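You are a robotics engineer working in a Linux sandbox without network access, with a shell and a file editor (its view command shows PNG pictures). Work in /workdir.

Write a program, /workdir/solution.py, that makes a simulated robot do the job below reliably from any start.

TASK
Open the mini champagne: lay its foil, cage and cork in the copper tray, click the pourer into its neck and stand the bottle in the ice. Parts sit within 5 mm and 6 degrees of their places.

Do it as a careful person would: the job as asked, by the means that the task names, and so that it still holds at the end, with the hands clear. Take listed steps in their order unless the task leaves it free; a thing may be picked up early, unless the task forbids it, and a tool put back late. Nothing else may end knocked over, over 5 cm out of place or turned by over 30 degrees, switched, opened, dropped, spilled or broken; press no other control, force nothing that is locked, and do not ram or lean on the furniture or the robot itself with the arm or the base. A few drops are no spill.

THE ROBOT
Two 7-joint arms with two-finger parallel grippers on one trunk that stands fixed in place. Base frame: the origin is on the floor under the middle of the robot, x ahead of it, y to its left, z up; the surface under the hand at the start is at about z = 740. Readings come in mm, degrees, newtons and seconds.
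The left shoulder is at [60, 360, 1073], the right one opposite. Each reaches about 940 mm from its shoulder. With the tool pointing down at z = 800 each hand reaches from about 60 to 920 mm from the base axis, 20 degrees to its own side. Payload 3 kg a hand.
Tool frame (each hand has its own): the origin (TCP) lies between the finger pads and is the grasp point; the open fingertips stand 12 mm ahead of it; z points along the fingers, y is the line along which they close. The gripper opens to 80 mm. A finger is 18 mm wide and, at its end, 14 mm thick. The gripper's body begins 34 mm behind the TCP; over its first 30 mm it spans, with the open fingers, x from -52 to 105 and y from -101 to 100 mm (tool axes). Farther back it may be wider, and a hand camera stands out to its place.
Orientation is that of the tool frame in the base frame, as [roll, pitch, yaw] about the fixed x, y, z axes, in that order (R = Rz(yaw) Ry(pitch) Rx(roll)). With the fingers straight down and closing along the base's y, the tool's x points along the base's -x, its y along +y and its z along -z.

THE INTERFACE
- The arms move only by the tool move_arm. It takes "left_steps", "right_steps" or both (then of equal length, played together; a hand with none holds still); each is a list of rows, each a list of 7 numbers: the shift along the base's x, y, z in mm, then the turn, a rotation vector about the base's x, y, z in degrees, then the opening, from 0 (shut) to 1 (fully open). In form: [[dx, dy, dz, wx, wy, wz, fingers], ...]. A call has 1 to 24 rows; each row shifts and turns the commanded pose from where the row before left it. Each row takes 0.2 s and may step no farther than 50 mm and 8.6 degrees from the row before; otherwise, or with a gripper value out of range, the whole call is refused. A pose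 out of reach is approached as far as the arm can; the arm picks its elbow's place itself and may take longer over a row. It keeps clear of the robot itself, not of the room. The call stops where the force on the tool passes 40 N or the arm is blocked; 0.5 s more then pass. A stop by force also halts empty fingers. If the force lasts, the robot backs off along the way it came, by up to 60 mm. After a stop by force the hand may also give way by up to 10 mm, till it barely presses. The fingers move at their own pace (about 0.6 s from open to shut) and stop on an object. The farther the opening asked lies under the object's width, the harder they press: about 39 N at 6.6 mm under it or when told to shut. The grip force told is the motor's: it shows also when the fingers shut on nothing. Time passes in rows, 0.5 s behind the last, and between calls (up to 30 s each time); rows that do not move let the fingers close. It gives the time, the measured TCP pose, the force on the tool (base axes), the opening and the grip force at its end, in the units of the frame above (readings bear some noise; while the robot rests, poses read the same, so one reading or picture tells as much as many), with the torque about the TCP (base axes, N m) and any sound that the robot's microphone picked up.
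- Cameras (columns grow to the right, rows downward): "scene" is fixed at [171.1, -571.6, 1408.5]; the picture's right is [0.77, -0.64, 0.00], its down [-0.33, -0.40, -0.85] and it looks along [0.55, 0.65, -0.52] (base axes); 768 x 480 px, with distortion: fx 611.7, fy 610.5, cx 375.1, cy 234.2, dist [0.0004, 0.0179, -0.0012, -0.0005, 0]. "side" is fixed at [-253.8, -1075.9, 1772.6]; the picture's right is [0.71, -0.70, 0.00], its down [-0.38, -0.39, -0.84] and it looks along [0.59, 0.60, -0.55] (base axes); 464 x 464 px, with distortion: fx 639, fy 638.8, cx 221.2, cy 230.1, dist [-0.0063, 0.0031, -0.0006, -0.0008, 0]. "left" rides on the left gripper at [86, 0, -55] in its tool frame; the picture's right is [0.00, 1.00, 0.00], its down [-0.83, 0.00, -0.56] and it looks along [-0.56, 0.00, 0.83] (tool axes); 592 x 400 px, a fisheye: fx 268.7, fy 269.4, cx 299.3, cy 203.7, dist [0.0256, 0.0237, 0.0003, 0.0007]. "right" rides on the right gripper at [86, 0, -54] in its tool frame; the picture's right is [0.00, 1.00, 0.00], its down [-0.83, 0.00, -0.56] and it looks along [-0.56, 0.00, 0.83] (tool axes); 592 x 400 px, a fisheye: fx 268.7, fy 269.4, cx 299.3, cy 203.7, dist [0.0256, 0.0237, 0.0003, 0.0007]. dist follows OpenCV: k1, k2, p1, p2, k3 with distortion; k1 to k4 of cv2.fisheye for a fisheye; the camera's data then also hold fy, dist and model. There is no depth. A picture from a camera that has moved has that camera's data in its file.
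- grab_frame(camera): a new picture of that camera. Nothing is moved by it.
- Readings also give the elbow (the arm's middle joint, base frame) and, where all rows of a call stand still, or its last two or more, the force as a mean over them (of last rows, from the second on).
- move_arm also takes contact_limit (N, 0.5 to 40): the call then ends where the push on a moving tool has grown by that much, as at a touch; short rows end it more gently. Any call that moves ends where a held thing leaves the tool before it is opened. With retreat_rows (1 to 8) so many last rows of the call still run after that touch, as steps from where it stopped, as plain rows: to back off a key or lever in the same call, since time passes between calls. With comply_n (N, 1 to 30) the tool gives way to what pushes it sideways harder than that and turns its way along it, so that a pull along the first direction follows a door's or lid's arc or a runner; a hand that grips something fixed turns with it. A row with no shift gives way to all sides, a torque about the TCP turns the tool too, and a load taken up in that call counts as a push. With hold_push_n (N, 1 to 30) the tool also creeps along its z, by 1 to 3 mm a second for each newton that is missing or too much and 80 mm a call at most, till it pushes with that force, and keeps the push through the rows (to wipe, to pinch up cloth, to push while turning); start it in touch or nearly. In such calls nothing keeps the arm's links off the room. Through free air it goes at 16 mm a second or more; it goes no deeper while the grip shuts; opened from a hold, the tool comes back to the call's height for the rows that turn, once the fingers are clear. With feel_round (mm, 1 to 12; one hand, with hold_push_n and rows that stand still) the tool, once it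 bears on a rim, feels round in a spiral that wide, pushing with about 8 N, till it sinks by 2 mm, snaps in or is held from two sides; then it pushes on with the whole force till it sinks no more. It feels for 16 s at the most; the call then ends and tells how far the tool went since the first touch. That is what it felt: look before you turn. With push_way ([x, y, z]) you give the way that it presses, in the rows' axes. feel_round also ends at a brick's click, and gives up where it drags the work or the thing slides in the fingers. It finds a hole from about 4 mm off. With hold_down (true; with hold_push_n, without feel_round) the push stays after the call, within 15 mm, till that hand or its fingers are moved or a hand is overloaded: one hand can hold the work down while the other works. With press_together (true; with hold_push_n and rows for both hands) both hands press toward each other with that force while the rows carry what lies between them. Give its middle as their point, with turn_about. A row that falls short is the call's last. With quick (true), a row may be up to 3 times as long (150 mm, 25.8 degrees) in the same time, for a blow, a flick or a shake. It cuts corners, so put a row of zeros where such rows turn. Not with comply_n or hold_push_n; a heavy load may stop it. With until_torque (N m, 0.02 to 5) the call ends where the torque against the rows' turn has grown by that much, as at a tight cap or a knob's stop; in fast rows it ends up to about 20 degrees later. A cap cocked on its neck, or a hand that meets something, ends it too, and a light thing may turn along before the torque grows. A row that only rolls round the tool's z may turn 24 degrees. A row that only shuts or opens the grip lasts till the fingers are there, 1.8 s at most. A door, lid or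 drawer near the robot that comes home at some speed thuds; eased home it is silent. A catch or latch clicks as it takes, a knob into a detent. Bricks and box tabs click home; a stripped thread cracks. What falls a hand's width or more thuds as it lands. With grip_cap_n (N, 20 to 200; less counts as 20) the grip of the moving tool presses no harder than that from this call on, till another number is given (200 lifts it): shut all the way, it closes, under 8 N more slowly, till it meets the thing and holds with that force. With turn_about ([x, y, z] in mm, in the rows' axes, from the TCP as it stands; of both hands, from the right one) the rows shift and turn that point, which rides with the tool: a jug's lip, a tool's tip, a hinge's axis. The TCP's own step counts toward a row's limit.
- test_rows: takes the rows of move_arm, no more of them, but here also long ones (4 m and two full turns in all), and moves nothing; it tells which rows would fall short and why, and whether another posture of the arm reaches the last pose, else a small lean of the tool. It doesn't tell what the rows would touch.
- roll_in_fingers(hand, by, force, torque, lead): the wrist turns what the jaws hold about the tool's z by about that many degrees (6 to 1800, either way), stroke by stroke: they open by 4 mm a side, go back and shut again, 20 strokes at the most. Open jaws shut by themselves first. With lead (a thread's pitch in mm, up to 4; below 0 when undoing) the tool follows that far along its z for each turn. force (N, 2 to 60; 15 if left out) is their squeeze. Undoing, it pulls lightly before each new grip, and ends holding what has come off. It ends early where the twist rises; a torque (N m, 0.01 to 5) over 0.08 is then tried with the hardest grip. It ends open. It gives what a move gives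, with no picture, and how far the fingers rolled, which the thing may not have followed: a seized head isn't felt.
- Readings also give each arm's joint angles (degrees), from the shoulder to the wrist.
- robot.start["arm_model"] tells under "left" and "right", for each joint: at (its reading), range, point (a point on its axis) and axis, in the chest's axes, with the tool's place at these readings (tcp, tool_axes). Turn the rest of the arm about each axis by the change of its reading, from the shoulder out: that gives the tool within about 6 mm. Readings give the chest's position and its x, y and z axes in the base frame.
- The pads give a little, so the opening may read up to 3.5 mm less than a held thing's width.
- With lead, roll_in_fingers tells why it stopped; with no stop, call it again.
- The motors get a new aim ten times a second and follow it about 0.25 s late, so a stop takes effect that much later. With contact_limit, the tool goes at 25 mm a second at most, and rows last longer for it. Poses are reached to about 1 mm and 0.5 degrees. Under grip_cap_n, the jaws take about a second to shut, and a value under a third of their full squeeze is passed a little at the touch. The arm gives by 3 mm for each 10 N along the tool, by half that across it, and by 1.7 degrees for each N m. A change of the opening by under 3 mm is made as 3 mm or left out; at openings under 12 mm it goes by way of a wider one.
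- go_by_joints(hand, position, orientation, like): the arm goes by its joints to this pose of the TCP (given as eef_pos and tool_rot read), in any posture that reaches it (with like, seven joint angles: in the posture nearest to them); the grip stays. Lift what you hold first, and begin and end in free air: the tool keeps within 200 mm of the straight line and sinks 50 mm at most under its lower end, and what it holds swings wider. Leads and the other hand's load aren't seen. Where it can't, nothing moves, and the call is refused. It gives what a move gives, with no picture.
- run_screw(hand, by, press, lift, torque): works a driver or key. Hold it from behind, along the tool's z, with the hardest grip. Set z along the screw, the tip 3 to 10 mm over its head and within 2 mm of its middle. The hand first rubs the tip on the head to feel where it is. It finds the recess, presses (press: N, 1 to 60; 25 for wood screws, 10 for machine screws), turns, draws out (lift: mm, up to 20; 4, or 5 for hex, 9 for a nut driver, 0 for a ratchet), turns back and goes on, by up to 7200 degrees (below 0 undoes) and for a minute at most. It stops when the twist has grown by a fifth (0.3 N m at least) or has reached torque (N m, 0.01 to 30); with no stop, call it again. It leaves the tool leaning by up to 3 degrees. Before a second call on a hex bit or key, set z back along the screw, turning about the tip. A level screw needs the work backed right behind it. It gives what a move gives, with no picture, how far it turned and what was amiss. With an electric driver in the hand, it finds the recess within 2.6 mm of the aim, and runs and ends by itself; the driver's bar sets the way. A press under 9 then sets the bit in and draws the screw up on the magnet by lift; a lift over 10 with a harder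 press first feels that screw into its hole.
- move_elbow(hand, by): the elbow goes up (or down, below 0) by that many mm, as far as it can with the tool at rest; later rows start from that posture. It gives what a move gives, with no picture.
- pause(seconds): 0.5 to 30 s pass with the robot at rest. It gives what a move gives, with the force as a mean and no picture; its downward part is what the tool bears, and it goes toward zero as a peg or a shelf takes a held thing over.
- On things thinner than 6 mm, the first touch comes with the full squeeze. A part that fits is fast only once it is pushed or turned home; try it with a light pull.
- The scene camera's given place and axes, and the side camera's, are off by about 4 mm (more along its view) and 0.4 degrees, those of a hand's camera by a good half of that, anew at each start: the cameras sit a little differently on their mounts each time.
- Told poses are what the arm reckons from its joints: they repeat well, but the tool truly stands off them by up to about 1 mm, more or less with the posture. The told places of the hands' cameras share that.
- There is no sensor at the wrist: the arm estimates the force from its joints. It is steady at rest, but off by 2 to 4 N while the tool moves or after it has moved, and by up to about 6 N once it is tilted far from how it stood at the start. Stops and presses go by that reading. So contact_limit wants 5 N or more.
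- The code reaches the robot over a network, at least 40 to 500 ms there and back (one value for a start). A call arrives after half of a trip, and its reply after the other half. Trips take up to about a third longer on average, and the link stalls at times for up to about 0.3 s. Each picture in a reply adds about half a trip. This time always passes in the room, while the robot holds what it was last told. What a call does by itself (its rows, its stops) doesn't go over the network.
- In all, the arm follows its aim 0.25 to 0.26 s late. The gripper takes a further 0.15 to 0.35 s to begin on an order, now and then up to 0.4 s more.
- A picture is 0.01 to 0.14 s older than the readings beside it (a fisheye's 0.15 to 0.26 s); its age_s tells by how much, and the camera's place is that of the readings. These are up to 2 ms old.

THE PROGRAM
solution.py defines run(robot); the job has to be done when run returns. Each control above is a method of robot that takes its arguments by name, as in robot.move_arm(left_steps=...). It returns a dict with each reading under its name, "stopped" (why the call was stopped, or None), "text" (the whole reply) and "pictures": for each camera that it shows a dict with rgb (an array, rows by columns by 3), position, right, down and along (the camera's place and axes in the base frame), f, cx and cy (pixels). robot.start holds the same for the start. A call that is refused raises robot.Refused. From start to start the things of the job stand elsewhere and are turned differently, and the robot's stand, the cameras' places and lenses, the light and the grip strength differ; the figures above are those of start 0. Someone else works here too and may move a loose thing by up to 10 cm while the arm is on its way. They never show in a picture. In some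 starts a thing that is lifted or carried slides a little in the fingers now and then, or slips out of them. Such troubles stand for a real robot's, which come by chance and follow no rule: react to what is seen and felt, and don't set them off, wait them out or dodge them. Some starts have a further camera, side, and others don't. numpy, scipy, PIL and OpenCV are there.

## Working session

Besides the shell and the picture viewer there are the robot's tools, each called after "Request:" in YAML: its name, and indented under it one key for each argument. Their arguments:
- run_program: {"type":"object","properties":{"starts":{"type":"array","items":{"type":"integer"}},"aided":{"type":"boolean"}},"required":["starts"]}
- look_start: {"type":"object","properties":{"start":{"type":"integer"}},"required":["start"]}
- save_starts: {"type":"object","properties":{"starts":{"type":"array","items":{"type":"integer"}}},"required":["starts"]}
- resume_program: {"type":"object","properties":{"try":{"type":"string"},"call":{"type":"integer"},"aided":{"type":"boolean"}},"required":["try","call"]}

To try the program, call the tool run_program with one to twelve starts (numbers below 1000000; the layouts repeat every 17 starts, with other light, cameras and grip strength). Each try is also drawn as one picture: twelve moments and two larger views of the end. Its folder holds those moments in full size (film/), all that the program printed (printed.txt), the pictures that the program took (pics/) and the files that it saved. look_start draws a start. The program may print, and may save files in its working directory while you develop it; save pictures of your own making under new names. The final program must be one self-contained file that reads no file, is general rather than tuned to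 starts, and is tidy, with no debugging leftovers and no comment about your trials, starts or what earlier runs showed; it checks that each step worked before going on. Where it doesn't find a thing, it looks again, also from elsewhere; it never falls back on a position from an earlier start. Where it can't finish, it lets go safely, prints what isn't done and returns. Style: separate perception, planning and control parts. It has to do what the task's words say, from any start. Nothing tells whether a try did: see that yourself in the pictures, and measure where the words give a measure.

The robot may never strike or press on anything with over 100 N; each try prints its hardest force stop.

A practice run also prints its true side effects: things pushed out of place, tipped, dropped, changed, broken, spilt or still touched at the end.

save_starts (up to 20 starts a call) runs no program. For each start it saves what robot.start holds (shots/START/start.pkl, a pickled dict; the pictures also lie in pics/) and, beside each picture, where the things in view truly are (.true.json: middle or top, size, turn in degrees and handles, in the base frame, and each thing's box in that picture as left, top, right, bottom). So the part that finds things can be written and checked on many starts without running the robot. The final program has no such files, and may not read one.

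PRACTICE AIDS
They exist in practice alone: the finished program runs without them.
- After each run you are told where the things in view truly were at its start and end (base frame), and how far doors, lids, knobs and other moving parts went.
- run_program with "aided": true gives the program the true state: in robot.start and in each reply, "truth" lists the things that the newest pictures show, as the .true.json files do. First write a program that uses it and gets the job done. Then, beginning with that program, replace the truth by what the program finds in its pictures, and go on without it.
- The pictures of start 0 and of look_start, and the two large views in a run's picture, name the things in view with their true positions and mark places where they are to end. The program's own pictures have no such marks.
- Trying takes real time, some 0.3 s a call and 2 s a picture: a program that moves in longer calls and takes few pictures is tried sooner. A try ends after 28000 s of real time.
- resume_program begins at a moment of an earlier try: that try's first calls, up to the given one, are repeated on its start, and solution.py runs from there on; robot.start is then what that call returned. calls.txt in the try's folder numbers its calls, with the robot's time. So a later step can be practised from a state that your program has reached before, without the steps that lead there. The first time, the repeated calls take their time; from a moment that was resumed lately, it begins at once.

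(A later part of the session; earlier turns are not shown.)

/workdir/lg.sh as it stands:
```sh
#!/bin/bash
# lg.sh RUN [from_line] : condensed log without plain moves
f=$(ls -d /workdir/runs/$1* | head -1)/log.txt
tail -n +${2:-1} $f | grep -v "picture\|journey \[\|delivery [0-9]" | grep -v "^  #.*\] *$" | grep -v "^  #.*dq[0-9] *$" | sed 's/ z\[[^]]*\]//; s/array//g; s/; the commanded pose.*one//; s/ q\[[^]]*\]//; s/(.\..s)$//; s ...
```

```bash
cd /workdir; ./lg.sh 050_start122 | awk '/approach cork/{f=1} f' | grep -v "label_is" | head -75; echo; ./lg.sh 050_start130 | head -24;  ./lg.sh 050_start130 | tail -8
```

```text
 approach cork cost 4.0 pick [575.5 126.1 944.4] h39 t45 l-0 anchor None (21.3s)
 #161 314s r 12 [574.9 126.6 986.3] h39 t45 l-0 F[ 1.5 -0.1 0.5] w23.9/41 heard: pop
 carry [ 602.6 -265.2 757. ] h80 t-45 l0 
 #165 326s r 20 {'contact_limit': 5} [ 602.3 -265. 758.4] h80 t-45 l-0 F[ 0.8 -0.9 0.9] w23.9/40 stopped in row 20 (right hand): touch; the commanded pose now lies on the
 lower 1.4 
 confirm cork True [ 602.9 -301.8 753. ] y163.5 ERR [ 0.7 -1.5 2. ] yaw -140.5 tilt 90.0/77 
 confirm cork True [ 603. -300.9 753. ] y163.4 ERR [ 0.9 -0.6 2. ] yaw -140.6 tilt 90.0/77 
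 approach cork cost 2.9 pick [ 603.6 -299. 762. ] h-107 t-53 l-0 anchor tray 
 !! cork MOVED by [ 2. 0. -1.] now [ 608. -284. 751.] yaw -53.0 tilt 77
 !! cork MOVED by [ 0. 0. 42.] now [ 608. -284. 793.] yaw -52.0 tilt 78
 confirm tray True [749.7 -59.2 740. ] y-175.5 ERR [ -1.3 -0.2 -48. ] yaw 0.5 tilt 0.0/0 
 carry [676.6 -37.3 776.9] h34 t38 l6 
 #185 372s r 19 {'contact_limit': 5} [676.5 -37.4 777.7] h34 t38 l6 F[ 1.6 -0.4 1.3] w14.0/41 stopped in row 19 (right hand): touch; the commanded pose now lies on the ro
 lower 0.8 
 confirm cork True [680.2 -32.2 778. ] y-115.8 ERR [-1.8 -1.2 0. ] yaw 42.2 tilt 180.0/180 
 misplacement cork 3.8 views 1 
 find cork False 
 find cork True [683.3 -32.7 744. ] y0.0 ERR [ 1.3 -1.7 0. ] yaw 158.0 tilt 0.0/180 
 misplacement cork 11.2 views 2 
 confirm cork True [683.8 -34.1 744. ] y0.0 ERR [ 1.8 -3.1 0. ] yaw 158.0 tilt 0.0/180 
 approach cork cost 5.1 pick [680.3 -36.1 776. ] h30 t38 l0 anchor None (24.1s)
 !! cork MOVED by [ 1. -3. 0.] now [683. -34. 761.] yaw -150.0 tilt 180
 confirm cork True [685.7 -37.9 744. ] y-0.1 ERR [ 2.7 -3.9 0. ] yaw 149.9 tilt 0.0/180 
 approach raised NoWay('there is no way to take the cork') (35.2s)
 confirm stand True [585.8 -41.7 740. ] y0.0 ERR [ 0.8 -1.7 -37. ] yaw 90.0 tilt 0.0/0 
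 approach pourer cost 0.4 pick [585.8 -41.7 781. ] h110 t0 l0 anchor bottle 
 !! pourer MOVED by [ 0. -1. 46.] now [585. -41. 823.] yaw -90.0 tilt 0
 confirm bottle True [581.7 127.1 739.9] y-170.9 ERR [ 1.6 -3.5 -0.1] yaw -5.9 tilt 0.2/0 
 carry [581.6 127.9 949.9] h119 t-0 l0 
 #227 498s r 20 {'contact_limit': 5} [582. 128.5 967.9] h119 t-0 l0 F[-0.3 -0.5 3.2] w25.6/42 stopped in row 9 (right hand): touch; the commanded pose now lies on the row
 #228 500s r 15 {'contact_limit': 5} [582.1 128.7 967.9] h119 t-0 l0 F[-0.5 0.4 3.3] w25.6/41 stopped in row 4 (right hand): touch; the commanded pose now lies on the row
 lower 16.0 
 #229 505s r 10 {'hold_push_n': 8, 'feel_round': 6} [579.6 129.9 951.3] h119 t-0 l-0 F[-0.1 0. 2. ] w25.6/41 stopped in row 10 (right hand): it sank and bears again, or i
 #232 513s r 10 {'hold_push_n': 26} [581. 130.7 950.3] h119 t0 l-1 F[-2.8 -4.5 26.1] w25.7/41 heard: snap
 confirm tray True [749.4 -59. 740. ] y-175.4 ERR [ -1.6 0. -48. ] yaw 0.6 tilt 0.0/0 
 confirm foil True [713.8 -97.5 744. ] y154.5 ERR [-0.2 -1.5 0. ] yaw -18.5 tilt 0.0/0 
 confirm cage True [657.5 -91.8 744. ] y-176.1 ERR [-1.5 -0.8 0.5] yaw 2.9 tilt 0.0/0 
 confirm cork True [678.3 -36.3 744. ] y-0.1 ERR [-4.7 -2.3 0. ] yaw 149.9 tilt 0.0/180 
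 misplacement foil 1.2 views 2 
 misplacement cage 1.5 views 2 
 misplacement cork 13.4 views 1 
 find cork False 
 find cork True [685.1 -35.8 744. ] y-0.1 ERR [ 2.1 -1.8 0. ] yaw 149.9 tilt 0.0/180 
 misplacement cork 12.8 views 2 
 confirm cork True [685.4 -37.4 744. ] y-0.1 ERR [ 2.4 -3.4 0. ] yaw 149.9 tilt 0.0/180 
 approach cork cost 4.9 pick [681.9 -39.4 776. ] h30 t38 l0 anchor None (24.1s)
 !! cork MOVED by [ 5. -2. 0.] now [688. -36. 761.] yaw -143.0 tilt 176
 confirm cork True [691. -39.8 744. ] y-0.1 ERR [ 2. -3.8 0. ] yaw 142.9 tilt 0.0/180 
 approach raised NoWay('there is no way to take the cork') (32.8s)
 confirm tray True [749.1 -58.9 740. ] y-175.4 ERR [ -1.9 0.1 -48. ] yaw 0.6 tilt 0.0/0 
 confirm foil True [713.2 -97.5 744. ] y154.5 ERR [-0.8 -1.5 0. ] yaw -18.5 tilt 0.0/0 
 confirm cage True [657.5 -91.8 744. ] y-176.1 ERR [-1.5 -0.8 0.5] yaw 2.9 tilt 0.0/0 
 confirm cork True [683.8 -38. 744. ] y-0.1 ERR [-5.2 -2. 0. ] yaw 142.9 tilt 0.0/180 
 misplacement foil 1.0 views 3 
 misplacement cage 1.4 views 3 
 misplacement cork 14.3 views 1 
 find cork False 
 find cork True [690.7 -37.3 744. ] y-0.1 ERR [ 1.7 -1.3 0. ] yaw 142.9 tilt 0.0/180 
 misplacement cork 15.1 views 2 
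 approach raised NoWay('there is no way to take the cork') (32.1s)
 confirm tray True [749.1 -58.5 740. ] y-175.4 ERR [ -1.9 0.5 -48. ] yaw 0.6 tilt 0.0/0 
 confirm foil True [711.9 -97.3 744. ] y154.5 ERR [-2.1 -1.3 0. ] yaw -18.5 tilt 0.0/0 
 confirm cage True [656.5 -92.1 744. ] y-176.1 ERR [-2.5 -1.1 0.5] yaw 2.9 tilt 0.0/0 
 confirm cork True [684. -38. 744.] y-0.1 ERR [-5. -2. 0.] yaw 142.9 tilt 0.0/180 
 misplacement foil 0.9 views 3 
 misplacement cage 1.1 views 3 
 misplacement cork 14.3 views 1 
 find cork False 
 find cork True [691. -37.2 744. ] y-0.1 ERR [ 2. -1.2 0. ] yaw 142.9 tilt 0.0/180 
 misplacement cork 15.1 views 2 
 confirm bottle True [577. 130.4 738.8] y-167.9 ERR [-1.9 -0.2 -1.2] yaw -2.9 tilt 0.3/0 
 approach raised Setback(Setback('the right arm was stopped: the pose is out of reach')) 
 approach raised Setback(Setback('the right arm was stopped: the pose is out of reach')) 
 approach raised Setback(Setback('the right arm was stopped: the pose is out of reach')) 
 approach raised Setback(Setback('the right arm was stopped: the pose is out of reach')) 

 find tray True [766.1 -71.4 740. ] y-95.7 ERR [ 0.1 -0.4 -48. ] yaw -0.7 tilt 0.0/0 
 find leaflet True [951.1 35.8 740. ] y-98.0 
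 find stand True [584.9 -41.1 740. ] y-0.0 ERR [ -0.1 -1.1 -37. ] yaw 90.0 tilt 0.0/0 
 find bottle True [669. 192.4 739.9] y-53.0 ERR [-0.1 -1.5 -0.1] yaw -1.0 tilt 0.1/0 
 confirm bottle True [669. 192.9 740.3] y-53.0 ERR [-0.1 -1.2 0.3] yaw -1.0 tilt 0.1/0 
 approach bottle cost 1.6 pick [668.5 193.8 823.3] h117 t-90 l-0 anchor None 
 !! bottle MOVED by [-1. 0. 24.] now [668. 194. 859.] yaw -52.0 tilt 0
 carry [579.5 130.9 823. ] h120 t-90 l-0 
 lower 1.2 
 confirm bottle True [579.8 131.2 740.5] y-50.2 ERR [0.2 0.8 0.5] yaw -1.2 tilt 0.4/0 
 approach foil cost 0.6 pick [580.6 130.2 943.5] h-50 t-15 l-0 anchor tray 
 #44 111s r 2 [580.7 130. 954.3] h-50 t-16 l-0 F[-0.3 0.6 0.6] w34.4/18 heard: pop
 confirm tray True [766.8 -70.7 740. ] y-95.5 ERR [ 0.8 0.3 -48. ] yaw -0.5 tilt 0.0/0 
 carry [ 797.8 -113.9 777. ] h-76 t-15 l-0 
 lower -0.4 
 confirm foil True [ 798.3 -113. 744. ] y-75.6 ERR [1.3 0. 0. ] yaw -2.6 tilt 0.0/0 
 misplacement foil 0.6 views 1 
 label_is_clear False 
 confirm bottle True [580.5 128. 740.1] y-50.2 ERR [ 1.4 -2. 0.1] yaw -2.2 tilt 0.1/0 
 label_is_clear True 
 label_is_clear True 
 confirm bottle True [580.5 128. 740.1] y-50.2 ERR [ 1.3 -1.7 0.1] yaw -2.2 tilt 0.2/0 
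 approach cage cost 0.6 pick [580.2 128.6 944.1] h130 t-0 l0 anchor tray 
 #79 186s r 13 [579.5 128.7 999.3] h130 t-1 l0 F[ 1.6 1.6 -1.3] w30.0/36 heard: pop
 confirm bottle True [567.8 152.1 739.5] y-160.2 ERR [ 14.5 -48.7 -0.5] yaw -115.2 tilt 0.5/0 
 label_is_clear False 
 confirm bottle False 
 find bottle True [553.6 199.9 740.4] y-24.0 ERR [-0.3 -0.8 0.4] yaw 21.0 tilt 0.2/0 
 label_is_clear False 
 confirm bottle True [553.8 199.7 740. ] y-46.0 ERR [ 0. -0.9 -0. ] yaw -1.0 tilt 0.3/0 
 approach raised NoWay('there is no way to take the bottle') (28.1s)
SCORE foil 1.0/z765/t0 cage 1.0/z761/t0 cork 2.0/z761/t180 bottle 306.9/z835/t0 yaws -2 50 pourer z946
```

```bash
cd /workdir && wc -l src/* && cat src/a_base.py src/b_kit.py
```

```text
   126 src/a_base.py
   184 src/b_kit.py
   626 src/c_see.py
   684 src/d_plan.py
   205 src/e_control.py
   413 src/f_job.py
  2238 total
"""Opens a mini champagne: foil, cage and cork go to their places in the tray, the pourer is
clicked into the neck, and the bottle is stood in the ice.

Lengths are in mm, angles in degrees, forces in newtons; places are in the robot's base frame.
"""
from collections import Counter
from contextlib import suppress
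from copy import copy
from dataclasses import dataclass, replace
from functools import cache
from itertools import chain, islice, product

import cv2
import numpy as np
from scipy.ndimage import binary_closing, binary_fill_holes, distance_transform_edt, gaussian_filter1d
from scipy.spatial.transform import Rotation

# ======================================================================================
# Geometry
# ======================================================================================

EX, EY, UP = np.eye(3)


def unit(v):
    return v / np.maximum(np.linalg.norm(v, axis=-1, keepdims=True), 1e-9)


def wrap(angle):
    return (angle + 180) % 360 - 180


def turn(vector):
    """Rotation matrices of rotation vectors."""
    vector = np.asarray(vector, float)
    flat = Rotation.from_rotvec(vector.reshape(-1, 3), degrees=True).as_matrix()
    return flat.reshape(vector.shape + (3,))


def turn_of(matrix):
    """Rotation vectors of rotation matrices."""
    return Rotation.from_matrix(matrix.reshape(-1, 3, 3)).as_rotvec(degrees=True).reshape(matrix.shape[:-1])


def about(axis, angle):
    return turn(np.multiply.outer(angle, axis))


def bearing(v):
    return np.degrees(np.arctan2(v[..., 1], v[..., 0]))


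def towards(angle):
    return about(UP, angle)[..., 0]


def angle_between(a, b):
    return np.degrees(np.arccos(np.clip(np.sum(a * b, -1), -1, 1)))


def level_distance(a, b):
    return np.linalg.norm((np.asarray(a) - b)[..., :2], axis=-1)


def lattice(*axes):
    """All combinations of the values given for each axis, one to a row."""
    return np.stack(np.meshgrid(*axes, indexing='ij'), -1).reshape(-1, len(axes)).astype(float)


class Pose:
    """A place with axes (the columns of `axes`), or a stack of them."""

    def __init__(self, at=(0, 0, 0), axes=np.eye(3)):
        at, axes = np.asarray(at, float), np.asarray(axes, float)
        stack = np.broadcast_shapes(at.shape[:-1], axes.shape[:-2])
        self.at = np.broadcast_to(at, stack + (3,))
        self.axes = np.broadcast_to(axes, stack + (3, 3))

    def __getitem__(self, index):
        return Pose(self.at[index], self.axes[index])

    def __len__(self):
        return len(self.at)

    def __matmul__(self, other):
        return Pose(self.at + (self.axes @ other.at[..., None])[..., 0], self.axes @ other.axes)

    def inverse(self):
        back = np.swapaxes(self.axes, -1, -2)
        return Pose(-(back @ self.at[..., None])[..., 0], back)

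    def shifted(self, by):
        return Pose(self.at + by, self.axes)

    def place(self, points):
        """Rows of local points in the outer frame."""
        return points @ np.swapaxes(self.axes, -1, -2) + self.at[..., None, :]

    def local(self, points):
        """Outer points in this (single) pose's frame."""
        return (points - self.at) @ self.axes

    def step_to(self, goal):
        """The shift and the rotation vector that lead to `goal`."""
        return goal.at - self.at, turn_of(goal.axes @ np.swapaxes(self.axes, -1, -2))

    def near(self, other, shift, angle):
        return all(np.linalg.norm(step) < limit for step, limit in zip(self.step_to(other), (shift, angle)))

    def flat(self):
        return Pose(self.at.reshape(-1, 3), self.axes.reshape(-1, 3, 3))

    @property
    def z(self):
        return self.axes[..., 2]

    @property
    def yaw(self):
        return bearing(self.axes[..., 0])


def join(poses):
    """One stack of all these poses and stacks."""
    stacks = [pose.flat() for pose in poses]
    return Pose(np.concatenate([s.at for s in stacks]), np.concatenate([s.axes for s in stacks]))

# ======================================================================================
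# Shapes of the kit and of the hand
# ======================================================================================

TABLE = 740.0


class Solid:
    """A slab with rounded corners: a box, cylinder, ring or ball, as its measures say."""

    def __init__(self, pose, half, corner=0.0, wall=0.0, pad=0.0):
        self.pose, self.half, self.corner, self.wall, self.pad = pose, np.asarray(half, float), corner, wall, pad

    def moved(self, pose):
        return Solid(pose @ self.pose, self.half, self.corner, self.wall, self.pad)

    def bounds(self):
        extent = np.abs(self.pose.axes) @ self.half + self.pad
        return self.pose.at - extent, self.pose.at + extent

    def distance(self, points):
        out = np.abs(self.pose.local(points)) - self.half
        x, y, z = out[..., 0] + self.corner, out[..., 1] + self.corner, out[..., 2]
        side = np.hypot(np.maximum(x, 0), np.maximum(y, 0)) + np.minimum(np.maximum(x, y), 0) - self.corner
        if self.wall:
            side = np.maximum(side, -side - self.wall)
        return np.hypot(np.maximum(side, 0), np.maximum(z, 0)) + np.minimum(np.maximum(side, z), 0) - self.pad

    def entry(self, eye, rays):
        """How far each ray from `eye` goes before it meets the solid's outer surface."""
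        eye, rays, half = self.pose.local(eye), rays @ self.pose.axes + 1e-9, self.half + self.pad
        ends = np.stack([(-half - eye) / rays, (half - eye) / rays])
        near, far = ends.min(0).max(-1), ends.max(0).min(-1)
        if self.corner + self.pad == half[0]:
            curved = np.array([1, 1, self.pad > 0])
            a, b = (rays * rays) @ curved, (rays * eye) @ curved
            root = np.sqrt(np.maximum(b * b - a * ((eye * eye) @ curved - half[0] ** 2), 0))
            near, far = np.maximum(near, (-b - root) / a), np.minimum(far, (-b + root) / a)
        return np.where((near < far) & (near > 0), near, np.inf)

    def skin(self, spacing):
        """Points on the surface of a box or cylinder."""
        points = lattice(*[np.linspace(-h, h, int(np.ceil(2 * h / spacing)) + 1) for h in self.half])
        points = points[np.any(np.abs(points) > self.half - 1e-6, axis=1)]
        if self.corner:
            points[:, :2] *= (self.corner / np.maximum(level_distance(points, 0), self.corner))[:, None]
        return self.pose.place(points)


def box(low, high):
    low, high = np.array(low, float), np.array(high, float)
    return Solid(Pose((low + high) / 2), (high - low) / 2)


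def drum(radius, low, high, wall=0.0, x=0.0):
    return Solid(Pose((x, 0, (low + high) / 2)), (radius, radius, (high - low) / 2), radius, wall)


def ball(centre, radius):
    return Solid(Pose(centre), (0, 0, 0), pad=radius)


class Round:
    """A turned shape. Its profile runs from the foot up: (height, radius, paint from there on).

    `tilts` are the angles of its axis off the vertical at which it can lie on its side.
    """

    def __init__(self, name, profile, tilts=(90,)):
        self.name, self.tilts = name, tilts
        self.heights, self.radii = np.array([row[:2] for row in profile], float).T
        self.paints = [row[2] for row in profile]
        self.length, self.radius = self.heights[-1], self.radii.max()
        bands = zip(self.heights, self.heights[1:], self.radii, self.radii[1:])
        self.solids = [drum(max(r0, r1), h0, h1) for h0, h1, r0, r1 in bands if h1 > h0]

    def radius_at(self, height):
        return np.interp(height, self.heights, self.radii)

    def middle(self, pose):
        return pose.at + pose.z * self.length / 2

    def rise(self, axis):
        """How high the foot's centre is when the shape rests with its axis along `axis`."""
        up = np.asarray(axis)[..., 2:]
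        return np.max(self.radii * np.sqrt(np.maximum(1 - up * up, 0)) - self.heights * up, axis=-1)

    def resting(self, middle, axes, ground):
        """The pose with these axes and its middle over `middle` that rests on the ground."""
        at = middle - axes[..., 2] * self.length / 2
        return Pose(at * (1, 1, 0) + np.multiply.outer(ground + self.rise(axes[..., 2]), UP), axes)


BOTTLE = Round('bottle', [(0, 23, 'glass'), (2, 26.3, 'glass'), (6, 28, 'glass'), (95, 28, 'glass'), (105, 26.5, 'glass'), (124, 21, 'dark'),
                          (133.5, 18.2, 'gold'), (150, 15, 'gold'), (173, 13, 'glass'), (181, 13.5, 'glass'),
                          (186, 13.5, 'glass'), (190, 12.5, 'glass')])
FOIL = Round('foil', [(0, 17.7, 'red'), (3, 17.7, 'foil'), (36.2, 17.7, 'foil'), (40, 16.7, 'foil'), (42, 13.5, 'foil')])
CAGE = Round('cage', [(0, 15.5, None), (26, 14.8, 'gold'), (31.5, 14.8, 'gold'), (35, 11.8, 'gold')])
CORK = Round('cork', [(0, 8.7, 'cork'), (16, 8.7, 'cork'), (16, 11, 'cork'), (18, 12.4, 'cork'), (25, 13, 'cork'),
                      (31.5, 12.4, 'cork'), (34, 10.4, 'cork')], tilts=(76, 90))
POURER = Round('pourer', [(0, 8.2, 'dark'), (18, 8.2, 'dark'), (18, 13.5, 'copper'), (35, 13.5, 'copper'),
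                          (40, 7.5, 'copper'), (57, 6.5, 'copper'), (68, 8, 'copper')])
STAND = Round('stand', [(0, 22, 'cork'), (21, 22, 'cork')])


class Tray:
    """The tray with its ice bucket; x runs from the bucket to the flat part."""
    name = 'tray'
    half, corner, rim, floor = np.array([130.0, 75.0]), 21.0, 20.0, 4.0
    bucket_x, bucket_radius, bucket_top = -55.0, 62.5, 96.0
    ice, well_radius, well_floor = 88.0, 30.0, 16.0
    weight_centre, bearing_radius = np.array([-28.0, 0, 0]), 85.0
    solids = [Solid(Pose((0, 0, rim / 2)), (*half, rim / 2), corner, wall=8),
              Solid(Pose((0, 0, 0)), (*half, floor / 2), corner),
              drum(bucket_radius, 0, bucket_top, wall=bucket_radius - well_radius, x=bucket_x)]


class Leaflet:
    """The board with the instructions; it leans back, towards its +y, from its lower edge."""
    name = 'leaflet'
    half_width, slope = 210.0, about(EX, -30) @ UP
    solids = [Solid(Pose(153 * slope + 6 * EY, about(EX, -30)), (half_width, 8, 153)), box((-half_width, 0, 0), (half_width, 193, 12))]


TRAY, LEAFLET = Tray(), Leaflet()
PARTS = FOIL, CAGE, CORK
SMALL = (*PARTS, POURER)      # these may come to rest any way up
HEAD_DOWN = about(EX, 180)

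# How high each part sits on its base, and where the leaflet puts each thing in the tray.
SEATS = {(FOIL, BOTTLE): 170, (CAGE, BOTTLE): 175, (CORK, BOTTLE): 174, (POURER, BOTTLE): 172, (POURER, STAND): 3}
IN_TRAY = {FOIL: Pose((40, 35, TRAY.floor)), CAGE: Pose((95, 25, TRAY.floor)),
           CORK: Pose((65, -35, TRAY.floor + CORK.length), HEAD_DOWN),
           BOTTLE: Pose((TRAY.bucket_x, 0, TRAY.well_floor))}

LABEL_EDGES, LABEL_HEIGHTS = (-165, -15), (32, 44, 56, 68)     # bearings round the bottle, and heights on it


@cache
def dressed(base, parts):
    """The outer shape of a thing with these parts on it."""
    if not parts:
        return base
    layers = [(base, 0)] + [(part, SEATS[part, base]) for part in parts]
    bands = [(h0 + seat, h1 + seat, r0, r1, paint) for shape, seat in layers
             for h0, h1, r0, r1, paint in zip(shape.heights, shape.heights[1:], shape.radii, shape.radii[1:], shape.paints)
             if h1 > h0 and paint]
    levels, profile = np.unique([band[:2] for band in bands]), []
    for span in zip(levels, levels[1:]):
        radii, paint = max(((np.interp(span, band[:2], band[2:4]), band[4]) for band in bands if band[0] < np.mean(span) < band[1]),
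                           key=lambda layer: layer[0].sum())
        if profile and abs(profile[-1][1] - radii[0]) < 0.01:
            profile.pop()
        elif profile and profile[-1][1] < radii[0]:
            profile[-1] = (*profile[-1][:2], paint)
        profile += [(span[0], radii[0], paint), (span[1], radii[1], paint)]
    return Round(base.name, profile)


FULL_OPENING = 80.0
CAMERA = Pose((86, 0, -55), about(EY, -34))
HAND_BODY = [box((-17, -101, -52), (17, 101, -34)), box((-25, -101, -72), (25, 101, -52)),
             box((-32, -101, -110), (32, 101, -72)), box((-28, -95, -150), (28, 95, -110)),
             box((-52, -16, -81), (-25, 16, -45)), drum(44, -207, -108),
             Solid(Pose((91, 0, -67), CAMERA.axes), (14, 13, 14)),
             Solid(Pose((55, 0, -85), about(EY, -24)), (28, 5, 5))]


def fingers(width):
    return [box(*np.sort([(-9, side * (width / 2 + gap), z0), (9, side * (width / 2 + thick), z1)], axis=0))
            for side in (1, -1) for gap, thick, z0, z1 in ((0, 15, -12, 12), (6, 26, -34, -12))]


def hand_solids(tool, width):
    return [solid.moved(tool) for solid in HAND_BODY + fingers(width)]


def hand_frame(heading, tilt):
    """Tool axes that point down, tilted about the closing line towards `heading`.

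    The camera is on the side away from `heading`: underneath for a positive tilt.
    """
    return about(UP, heading) @ about(EY, -np.asarray(tilt, float)) @ np.diag([-1.0, 1.0, -1.0])
```

```bash
cd /workdir && cat src/e_control.py
```

```text
# ======================================================================================
# Control
# ======================================================================================

MOST_ROWS = 24
STILL = np.zeros(6)
TOUCH = 7.0     # the force that tells of a touch, safely above the noise of a moving arm


class Setback(Exception):
    """A step has not had its effect, but may be tried again."""


def shift_row(shift):
    return np.append(shift, np.zeros(3))


def roll_pitch_yaw(axes):
    yaw = bearing(axes[:, 0])
    rest = about(UP, -yaw) @ axes
    return np.degrees([np.arctan2(-rest[1, 2], rest[1, 1]), np.arctan2(-rest[2, 0], rest[0, 0])]).tolist() + [float(yaw)]


class Rig:
    """The link to the robot, with its latest readings and the sounds that it has picked up."""

    def __init__(self, robot):
        self.robot, self.reading, self.sounds = robot, robot.start, ''

    def call(self, control, **arguments):
        """Runs a control and returns why it was stopped, if it was."""
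        try:
            self.reading = getattr(self.robot, control)(**arguments)
        except self.robot.Refused as refusal:
            raise Setback(f'{control} was refused: {refusal}') from refusal
        self.sounds += ' '.join(line for line in self.reading['text'].splitlines() if line.startswith('heard'))
        return self.reading['stopped']

    def picture(self, camera):
        self.call('pause', seconds=0.5)     # pictures are older than the poses told with them
        return self.robot.grab_frame(camera=camera)['pictures'][camera]


class Hand:
    """Drives one arm with its gripper and camera."""

    def __init__(self, rig, side):
        self.rig, self.side = rig, side
        self.arm = Arm(rig.robot.start, side)
        self.opening = self.width   # as asked of the fingers
        self.load = None
        self.mount_error = Pose()

    def read(self, name):
        return np.array(self.rig.reading[f'{self.side}_{name}'], float)

    @property
    def tool(self):
        return Pose(self.read('eef_pos'), Rotation.from_euler('xyz', self.read('tool_rot'), degrees=True).as_matrix())

    @property
    def joints(self):
        return self.read('joint angles')

    @property
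    def width(self):
        return float(self.read('width'))

    @property
    def holding(self):
        return self.read('grip_force') > 1 and self.width > 8

    def solids(self):
        return self.arm.solids(self.joints, self.width)

    def calibrate(self):
        self.open(FULL_OPENING)
        picture = self.rig.picture(self.side)
        self.mount_error = calibrate_camera(picture, self.tool)

    def look(self):
        picture = self.rig.picture(self.side)
        return View(picture, self.mount_error, hand_solids(self.tool, self.width))

    def play(self, steps, **options):
        rows = [[*map(float, step), min(self.opening / FULL_OPENING, 1.0)] for step in steps]
        return self.rig.call('move_arm', **{f'{self.side}_steps': rows}, **options)

    def set_fingers(self, opening, **options):
        """Asks for an opening, and waits till the fingers are there or have come to rest on something."""
        self.opening, before = opening, np.inf
        for _ in range(4):
            self.play([STILL], **options)
            if min(abs(self.width - opening), abs(self.width - before)) < 0.7:
                break
            before = self.width

    def grip_lightly(self, width):
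        """Closes a little further each time, till the fingers just hold. They make no small steps, so each try starts from wider."""
        for opening in np.arange(width - 1, width - 5, -0.6):
            self.set_fingers(opening + 8)
            self.set_fingers(opening)
            if self.read('grip_force') > 3:
                break

    def open(self, width):
        self.load = None
        if abs(width - self.opening) > 1:
            self.set_fingers(width)

    def follow(self, path, **options):
        """Runs along a path, and returns why it was stopped, if it was."""
        while path:
            path = sweep(self.tool, path[0]) + path[1:]
            poses, path = join([self.tool] + path[:MOST_ROWS]), path[MOST_ROWS:]
            if len(poses) > 1 and (stopped := self.play(np.hstack(poses[:-1].step_to(poses[1:])), **options)):
                return stopped
            if not self.tool.near(poses[-1], 12, 4):
                return 'the pose is out of reach'

    def move(self, path):
        if stopped := self.follow(path):
            self.arm.shunned.append(self.joints)
            raise Setback(f'the {self.side} arm was stopped: {stopped}')

    def move_to(self, goal, step=ROW_SHIFT):
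        self.move(sweep(self.tool, goal, shift=step))

    def settle(self, goal):
        """Moves to a pose in free air as closely as the arm can."""
        for _ in range(2):
            if not self.tool.near(goal, 1, 0.7):
                self.move_to(goal, 15)

    def feel_to(self, goal, step=5.0, force=TOUCH):
        """Moves slowly towards a pose, and tells whether a touch ended the move."""
        return bool(self.follow(sweep(self.tool, goal, shift=step), contact_limit=force))

    def swing(self, posture):
        tool = self.arm.forward(posture)[0]
        self.arm.shunned.append(posture)    # unless the arm gets there
        if stopped := self.rig.call('go_by_joints', hand=self.side, position=tool.at.tolist(),
                                    orientation=roll_pitch_yaw(tool.axes), like=posture.tolist()):
            raise Setback(f'the {self.side} arm was stopped: {stopped}')
        self.arm.shunned.pop()

    def back_off(self, distance):
        self.move_to(backed(self.tool, distance), 12)

    def loosen(self):
        """Pulls straight up in short steps, and tells whether what the fingers hold came off its seat."""
        self.rig.sounds = ''
        for step in range(8):
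            if self.play([shift_row(1.5 * UP)] * 2) or not self.holding:
                break
            if 'pop' in self.rig.sounds or (step > 1 and self.read('force')[2] > -TOUCH):
                return True
        return False

    def lift(self, goal):
        """Pulls straight up to a pose, slowly at first, and tells whether the load came along."""
        slow = self.tool.shifted(UP * min(goal.at[2] - self.tool.at[2], 30))
        stopped = self.follow(sweep(self.tool, slow, shift=3) + sweep(slow, goal, shift=10))
        return not stopped and self.holding and self.read('force')[2] > -15

    def lower(self, release):
        """Lowers the load till it bears on something, and tells how far above the release that is."""
        if self.tool.at[2] < release.at[2] + SLIDE + 3 or not self.feel_to(release.shifted((SLIDE + 2) * UP)):
            before = np.inf
            while self.tool.at[2] < before - 1.5:    # an early touch counts once it repeats
                before = self.tool.at[2]
                if not self.feel_to(release.shifted(-1.2 * UP), 1.2, 5) or self.tool.at[2] < release.at[2] + 3:
                    break
        return self.tool.at[2] - release.at[2]

    def set_down(self, release):
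        if (early := self.lower(release)) > SLIDE:
            raise Setback(f'the {self.load.shape.name} met something on its way down')
        return early

    def press_home(self):
        """Pushes down, harder each time, and tells whether a click was heard."""
        self.rig.sounds = ''
        for force in (14, 21, 26, 30):
            self.play([STILL] * 10, hold_push_n=force, push_way=[0, 0, -1])
            if 'snap' in self.rig.sounds:
                break
        self.ease()
        return 'snap' in self.rig.sounds

    def feel_round(self):
        """Feels for a hole under the load, which bears on its rim, and tells whether the load sank in."""
        height = self.tool.at[2]
        self.play([STILL] * 10, hold_push_n=8, push_way=[0, 0, -1], feel_round=6)
        self.ease()
        return self.tool.at[2] < height - 6

    def ease(self):
        """Raises the arm's aim until the tool no longer presses down."""
        for _ in range(8):
            push = self.read('force')[2]
            if push < 3:
                break
            self.play([shift_row(UP * min(0.4 * push, 4)), STILL, STILL])
```

```bash
cd /workdir && cat src/f_job.py
```

```text
# ======================================================================================
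# The job
# ======================================================================================

MOST_MOVES = 10     # for one thing, with all regrips and second tries
WELL_PLACED, STILL_PLACED, IN_THE_WELL = 3.2, 4.2, 12.0     # the well in the ice centres the bottle by itself
SURVEY_POINTS = np.array([(x, y, TABLE) for x, y in ((650, 0), (400, -50), (650, -300), (650, 220), (850, -100), (400, -330), (400, 200))])
SIDESTEPS = 130 * towards(np.arange(0.0, 360.0, 45.0))
PARKED = Pose((540, -390, 1080), hand_frame(35, 0))


def persevere(step, tries=3):
    """Runs a step, again after a setback."""
    for _ in range(tries - 1):
        try:
            return step()
        except Setback as setback:
            print(f'Trying again, since {setback}.')
    return step()


class Job:
    """The left hand holds the bottle; the right hand fetches and places everything."""

    def __init__(self, robot):
        self.rig, self.scene = Rig(robot), Scene()
        self.left, self.right = Hand(self.rig, 'left'), Hand(self.rig, 'right')
        self.slips = Counter()

    def steps(self):
        return [('find the bottle, the pourer and the tray', self.survey),
                ('bring the tray within reach', self.draw_tray_near),
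                ('take hold of the bottle', self.hold_bottle),
                ('lay the foil in the tray', lambda: self.lay(FOIL)),
                ('lay the cage in the tray', lambda: self.lay(CAGE)),
                ('lay the cork in the tray', lambda: self.lay(CORK)),
                ('click the pourer into the neck', self.fit_pourer),
                ('put right what has been moved in the tray', self.review_parts),
                ('stand the bottle in the ice', self.chill_bottle),
                ('see that the pourer still holds', self.secure_pourer),
                ('see that the parts are in place', self.check_tray),
                ('move the hands clear', self.park)]

    # Getting about

    def other(self, hand):
        return self.right if hand is self.left else self.left

    def planner(self, hand, *without):
        return Planner(hand.arm, self.scene.solids(*without) + self.other(hand).solids(), self.scene.poses)

    def spots(self, hand, thing):
        return staging_spots(self.scene, thing, hand.tool.at if hand.load else self.scene.pose(thing).at,
                             hand.arm.shoulder, self.planner(hand, thing).solids)

    def travel(self, hand, posture):
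        try:
            for leg in self.planner(hand).journey(hand.joints, posture, hand.opening):
                if isinstance(leg, list):
                    hand.move(leg)
                else:
                    hand.swing(leg)
        except (NoWay, Setback) as trouble:
            hand.arm.shunned.append(posture)
            raise Setback(trouble) from trouble

    def park(self):
        self.travel(self.right, self.right.arm.solve(PARKED[None])[0][0])

    def withdraw(self, hand):
        """Takes an empty hand as far from where it is as a plain move can."""
        paths = [path for path, _ in self.planner(hand).ways_out(hand.joints, hand.opening) if path]
        hand.move(max(paths, key=lambda path: np.linalg.norm(path[-1].at - hand.tool.at), default=[]))

    # Looking

    def look(self, hand):
        return hand.look().behind(self.other(hand).solids() + (hand.load.solids(hand.tool) if hand.load else []))

    def spot(self, thing, view):
        """Whether the view shows the thing at its known place or, if it is large enough to tell, anywhere else."""
        if thing in self.scene.poses and self.scene.confirm(thing, view):
            return True
        return thing not in SMALL and self.scene.find(thing, [view])

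    def search(self, thing, focus=None, fronts=UP[None]):
        """Looks for a thing from one place after another, first round where it was last seen. Returns the view that shows it."""
        nearby = [(self.scene.poses[thing].at + 30 * UP if focus is None else focus, 300, fronts)] * 3 if thing in self.scene.poses else []
        views = []
        for target, distance, fronts in nearby + [(point, 450, UP[None]) for point in SURVEY_POINTS]:
            try:
                self.travel(self.right, self.planner(self.right).lookout(target, distance, [view.eye for view in views], fronts))
            except (NoWay, Setback):
                continue
            views.append(self.look(self.right))
            found = self.scene.find(thing, views[-4:]) if thing in SMALL else self.spot(thing, views[-1])
            if TRAY in self.scene.poses:
                self.scene.map_table(views[-1])
            if found:
                return views[-1]
        raise NoWay(f'the {thing.name} is nowhere to be seen')

    def locate(self, thing, view):
        if not self.spot(thing, view):
            self.search(thing)

    def is_placed(self, thing):
        """Whether a thing that was just seen is in its place. In doubt, it is looked at from other sides."""
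        sure, limit = (IN_THE_WELL, IN_THE_WELL) if thing is BOTTLE else (WELL_PLACED, STILL_PLACED)
        if self.scene.misplacement(thing) < sure:
            return True
        self.search(thing)
        return self.scene.misplacement(thing) < limit

    def read_label(self):
        """Looks squarely at an edge of the bottle's label, which tells how the bottle and its cage are turned."""
        for _ in range(3):
            if not self.scene.label_is_clear():
                self.search(BOTTLE, fronts=towards(self.scene.pose(BOTTLE).yaw + np.array(LABEL_EDGES)))

    def survey(self):
        for hand in (self.left, self.right):
            hand.calibrate()
        views = [self.look(self.left), self.look(self.right)]
        self.park()
        views.append(self.look(self.right))
        for thing in (TRAY, LEAFLET, STAND, BOTTLE):
            if not self.scene.find(thing, views):
                self.search(thing)
        for view in views:
            self.scene.map_table(view)

    # Picking and placing

    def approach(self, hand, thing, plan):
        """Brings the hand before a thing, and returns the transfer that `plan` makes for where it is seen from there."""
        for _ in range(4):
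            transfer, expected = plan(), self.scene.pose(thing)
            if transfer is None:
                raise NoWay(f'there is no way to take the {thing.name}')
            hand.open(transfer.load.grip.opening)
            self.travel(hand, transfer.posture)
            self.locate(self.scene.whole(thing), self.look(hand))
            pick = self.scene.pose(thing) @ transfer.load.held.inverse()
            if self.scene.pose(thing).near(expected, 5, 8) and hand.tool.near(backed(pick, transfer.load.grip.standoff), 25, 12):
                return replace(transfer, pick=pick)
        raise Setback(f'the {thing.name} is not where it was seen before')

    def pick_up(self, hand, thing, transfer):
        load, grip = replace(transfer.load, base=self.scene.bases.get(thing)), transfer.load.grip
        waiting = backed(transfer.pick, grip.standoff)
        hand.settle(waiting)
        if hand.feel_to(transfer.pick):
            hand.move_to(waiting, 12)
            raise Setback(f'the fingers met something on their way to the {thing.name}')
        width = width_across(load.shape, load.held.inverse().at[2])
        if load.base or not grip.light:
            hand.set_fingers(0, grip_cap_n=grip.squeezes[min(self.slips[thing], len(grip.squeezes) - 1)])
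        else:
            hand.grip_lightly(width)
        there = hand.holding and fits_between(width, hand.width)
        if there and not self.pull_off(hand, load, width):
            self.slips[thing] += 1
            hand.open(grip.opening)
            hand.back_off(grip.standoff)
            raise Setback(f'the {thing.name} did not come along with the fingers')
        hand.load = load
        self.scene.take(thing)
        if not there:
            hand.set_fingers(grip.opening)
            raise Setback(f'the {thing.name} is not between the fingers')

    def pull_off(self, hand, load, width):
        """Lifts a thing off its seat. One that would be crushed is let drop back once it is loose, and is taken again lightly."""
        pick = hand.tool
        if load.base and load.grip.light:
            if not hand.loosen():
                return False
            hand.set_fingers(load.grip.opening)
            hand.move_to(pick, 5)
            hand.grip_lightly(width)
        return hand.lift(pick.shifted(load.grip.lift * UP))

    def watch(self, hand, thing):
        """Looks at a thing past the load: from where the hand is, or else from a little aside."""
        start, view = hand.tool, self.look(hand)
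        steps = sorted(SIDESTEPS, key=lambda step: -self.scene.share_shown(thing, view, step))
        missed = False
        for path in chain([[]], islice(self.planner(hand).sidesteps(hand.joints, start, hand.load, steps), 3)):
            if path:
                hand.move(path)
                view = self.look(hand)
                hand.move_to(start)
            if self.scene.in_sight(thing, view):
                if self.spot(thing, view):
                    return
                missed = True
        if missed:
            raise Setback(f'the {thing.name} is not to be seen')

    def check_load(self, hand):
        """Feels how the load sits in the fingers. A cage may also have rolled in them, which its wires show."""
        if not hand.holding:
            raise Setback(f'the {hand.load.shape.name} has slipped out of the fingers')
        hand.load = load = hand.load.slid(hand.width)
        if load.shape is CAGE:
            twist = cage_twist(hand.tool @ load.held, hand.look())
            hand.load = replace(load, held=load.held @ Pose(axes=about(UP, twist)))

    def carry(self, hand, goal):
        """Brings the load to above its goal, and returns the tool's pose for letting it go."""
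        for _ in range(4):
            place, path = self.planner(hand).delivery(hand.joints, hand.tool, hand.load, goal)
            hand.move(path)
            if goal.anchor:
                self.watch(hand, goal.anchor)
            self.check_load(hand)
            release = self.scene.poses.get(goal.anchor, Pose()) @ place @ hand.load.held.inverse()
            if hand.tool.near(release.shifted(goal.rise * UP), 6, 3.5):
                hand.settle(release.shifted(goal.rise * UP))
                return release
        raise Setback(f'the {hand.load.shape.name} does not come to rest above its place')

    def carry_towards(self, hand, thing, aim, goal):
        """Carries the load to its aim or, if there is no way there, to the table. Returns which, and the pose for letting it go."""
        with suppress(NoWay):
            return aim, self.carry(hand, aim)
        load, spots = hand.load, self.spots(hand, thing)
        for stop in stopovers(self.planner(hand), load.shape, hand.tool @ load.held, load.grip, goal, spots):
            with suppress(NoWay):
                return stop, self.carry(hand, stop)
        stop = rest_goal(load.shape, spots)
        return stop, self.carry(hand, stop)

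    def let_go(self, hand, thing):
        load = hand.load
        self.scene.put(thing, self.scene.settled(load.shape, hand.tool @ load.held))
        hand.open(load.grip.opening)
        hand.back_off(load.grip.standoff)

    def put_down(self, hand, thing, release):
        hand.set_down(release)
        self.let_go(hand, thing)
        self.locate(thing, self.look(hand))

    def recover(self, hand, thing):
        """After a setback: lifts a load that is still held clear, or looks for one that is lost."""
        if hand.holding:
            hand.feel_to(hand.tool.shifted(15 * UP))
        elif hand.load:
            base = hand.load.base
            self.let_go(hand, thing)
            try:
                self.locate(thing, self.look(hand))
            except NoWay:
                if not base:
                    raise
                self.scene.seat(thing, base)    # it may have fallen back; the next grip will tell

    def handle(self, hand, thing, goals, plan, finish):
        """Takes a thing to its goal, with regrips and second tries, until `finish` reports that it is in place."""
        hops = 0
        for _ in range(MOST_MOVES):
            try:
                if not hand.load:
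                    goal = goals(hops)
                    transfer = self.approach(hand, thing, lambda: plan(goal))
                    aim = transfer.goal
                    self.pick_up(hand, thing, transfer)
                aim, release = self.carry_towards(hand, thing, aim, goal)
                hops += 1
                if aim is not goal:
                    self.put_down(hand, thing, release)
                elif finish(release):
                    return
            except Setback as setback:
                print(f'Trying again, since {setback}.')
                self.recover(hand, thing)
        raise NoWay(f'the {thing.name} does not get to its place')

    def fetch(self, thing, goals, finish):
        def plan(goal):
            if thing in (CAGE, BOTTLE) and self.scene.whole(thing) is BOTTLE:
                self.read_label()
            return plan_transfer(self.planner(self.right, thing), self.scene.shape(thing), self.scene.pose(thing),
                                 GRIPS[thing], goal, self.spots(self.right, thing))

        self.handle(self.right, thing, goals, plan, finish)

    def slide_tray(self, transfer, place):
        """Slides the tray over the table by its bucket."""
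        hand, held = self.right, transfer.load.held
        hand.settle(backed(transfer.pick, 40))
        if not hand.feel_to(transfer.pick):
            hand.set_fingers(0, grip_cap_n=WALL_GRIP.squeezes[0])
        if hand.holding:
            hand.follow(sweep(hand.tool, place @ held.inverse(), shift=4, angle=2))
            self.scene.put(TRAY, self.scene.settled(TRAY, hand.tool @ held))
        hand.open(WALL_GRIP.opening)
        hand.back_off(WALL_GRIP.standoff)
        self.locate(TRAY, self.look(hand))

    # The steps

    def draw_tray_near(self):
        hand, scene = self.right, self.scene
        place = tray_in_reach(scene, hand.arm)
        for _ in range(4):
            expected = scene.pose(TRAY)
            if place is None or expected.near(place, 4, 3):
                break
            transfer = self.approach(hand, TRAY, lambda: self.planner(hand, TRAY).tow(scene.pose(TRAY), place))
            if scene.pose(TRAY).near(expected, 12, 6):
                self.slide_tray(transfer, place)
            else:
                place = tray_in_reach(scene, hand.arm)
        self.park()

    def hold_bottle(self):
        hand = self.left

        def plan(goal):
            return self.planner(hand, BOTTLE).transfer(self.scene.shape(BOTTLE), self.scene.pose(BOTTLE), BODY_GRIP, goal)

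        def finish(release):
            if hand.set_down(release) > 3:      # it has slid or tipped in the fingers
                self.let_go(hand, BOTTLE)
                return False
            for opening in (hand.width + 6, 0):     # lets it settle flat on the table
                hand.set_fingers(opening)
            self.check_load(hand)
            self.scene.put(BOTTLE, self.scene.settled(BOTTLE, hand.tool @ hand.load.held))
            return True

        self.handle(hand, BOTTLE, lambda _: work_goal(self.scene, self.right.arm.shoulder), plan, finish)

    def lay(self, thing):
        def finish(release):
            self.put_down(self.right, thing, release)
            return self.is_placed(thing)

        try:
            self.fetch(thing, lambda hops: tray_goal(thing, keep_yaw=thing in (CAGE, BOTTLE) and hops < 4), finish)
        except NoWay:
            if thing is BOTTLE or thing not in self.scene.poses:    # a part that lies somewhere does not hold up the rest
                raise

    def fit_pourer(self):
        def finish(release):
            short = self.right.lower(release.shifted(2 * UP))
            if short > SLIDE or (short > 12 and not self.right.feel_round()):
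                raise Setback('the pourer did not find the neck')
            if not self.right.press_home():
                raise Setback('the pourer did not click')
            self.let_go(self.right, POURER)
            self.scene.seat(POURER, BOTTLE)
            return True

        self.fetch(POURER, lambda _: NECK_GOAL, finish)

    def secure_pourer(self):
        if self.rig.sounds.rfind('pop') > self.rig.sounds.rfind('snap'):
            self.fit_pourer()

    def review_parts(self):
        """Puts right the parts that are not in their places, and returns those that still are not."""
        for tries_left in (2, 1, 0):
            view = self.search(TRAY, (self.scene.pose(TRAY) @ IN_TRAY[FOIL]).at)
            for part in PARTS:
                self.locate(part, view)
            astray = [part for part in PARTS if not self.is_placed(part)]
            if not (astray and tries_left):
                return astray
            for part in astray:
                self.lay(part)

    def check_tray(self):
        if astray := self.review_parts():
            raise NoWay(f'these are not in their places: {", ".join(part.name for part in astray)}')

    def chill_bottle(self):
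        if self.left.load:
            self.let_go(self.left, BOTTLE)
            self.withdraw(self.left)
        self.lay(BOTTLE)

    def give_up(self):
        """Stands whatever is held on the table, and moves the hands clear."""
        for hand in (self.right, self.left):
            with suppress(NoWay, Setback):
                if hand.holding and hand is self.right:
                    hand.set_down(self.carry(hand, rest_goal(hand.load.shape, self.spots(hand, hand.load.shape))))
            with suppress(NoWay, Setback):
                if hand.holding:
                    hand.feel_to(hand.tool.shifted(UP * (TABLE - hand.tool.at[2])), 2)
                    grip = hand.load.grip
                    hand.open(grip.opening)
                    hand.back_off(grip.standoff)
                self.withdraw(hand)


def run(robot):
    job = Job(robot)
    steps = job.steps()
    for index, (_, step) in enumerate(steps):
        try:
            persevere(step)
        except (NoWay, Setback) as trouble:
            job.give_up()
            print(f'Stopped, since {trouble}. Not done: {"; ".join(name for name, _ in steps[index:])}.')
            return
    print('The job is done.')
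```

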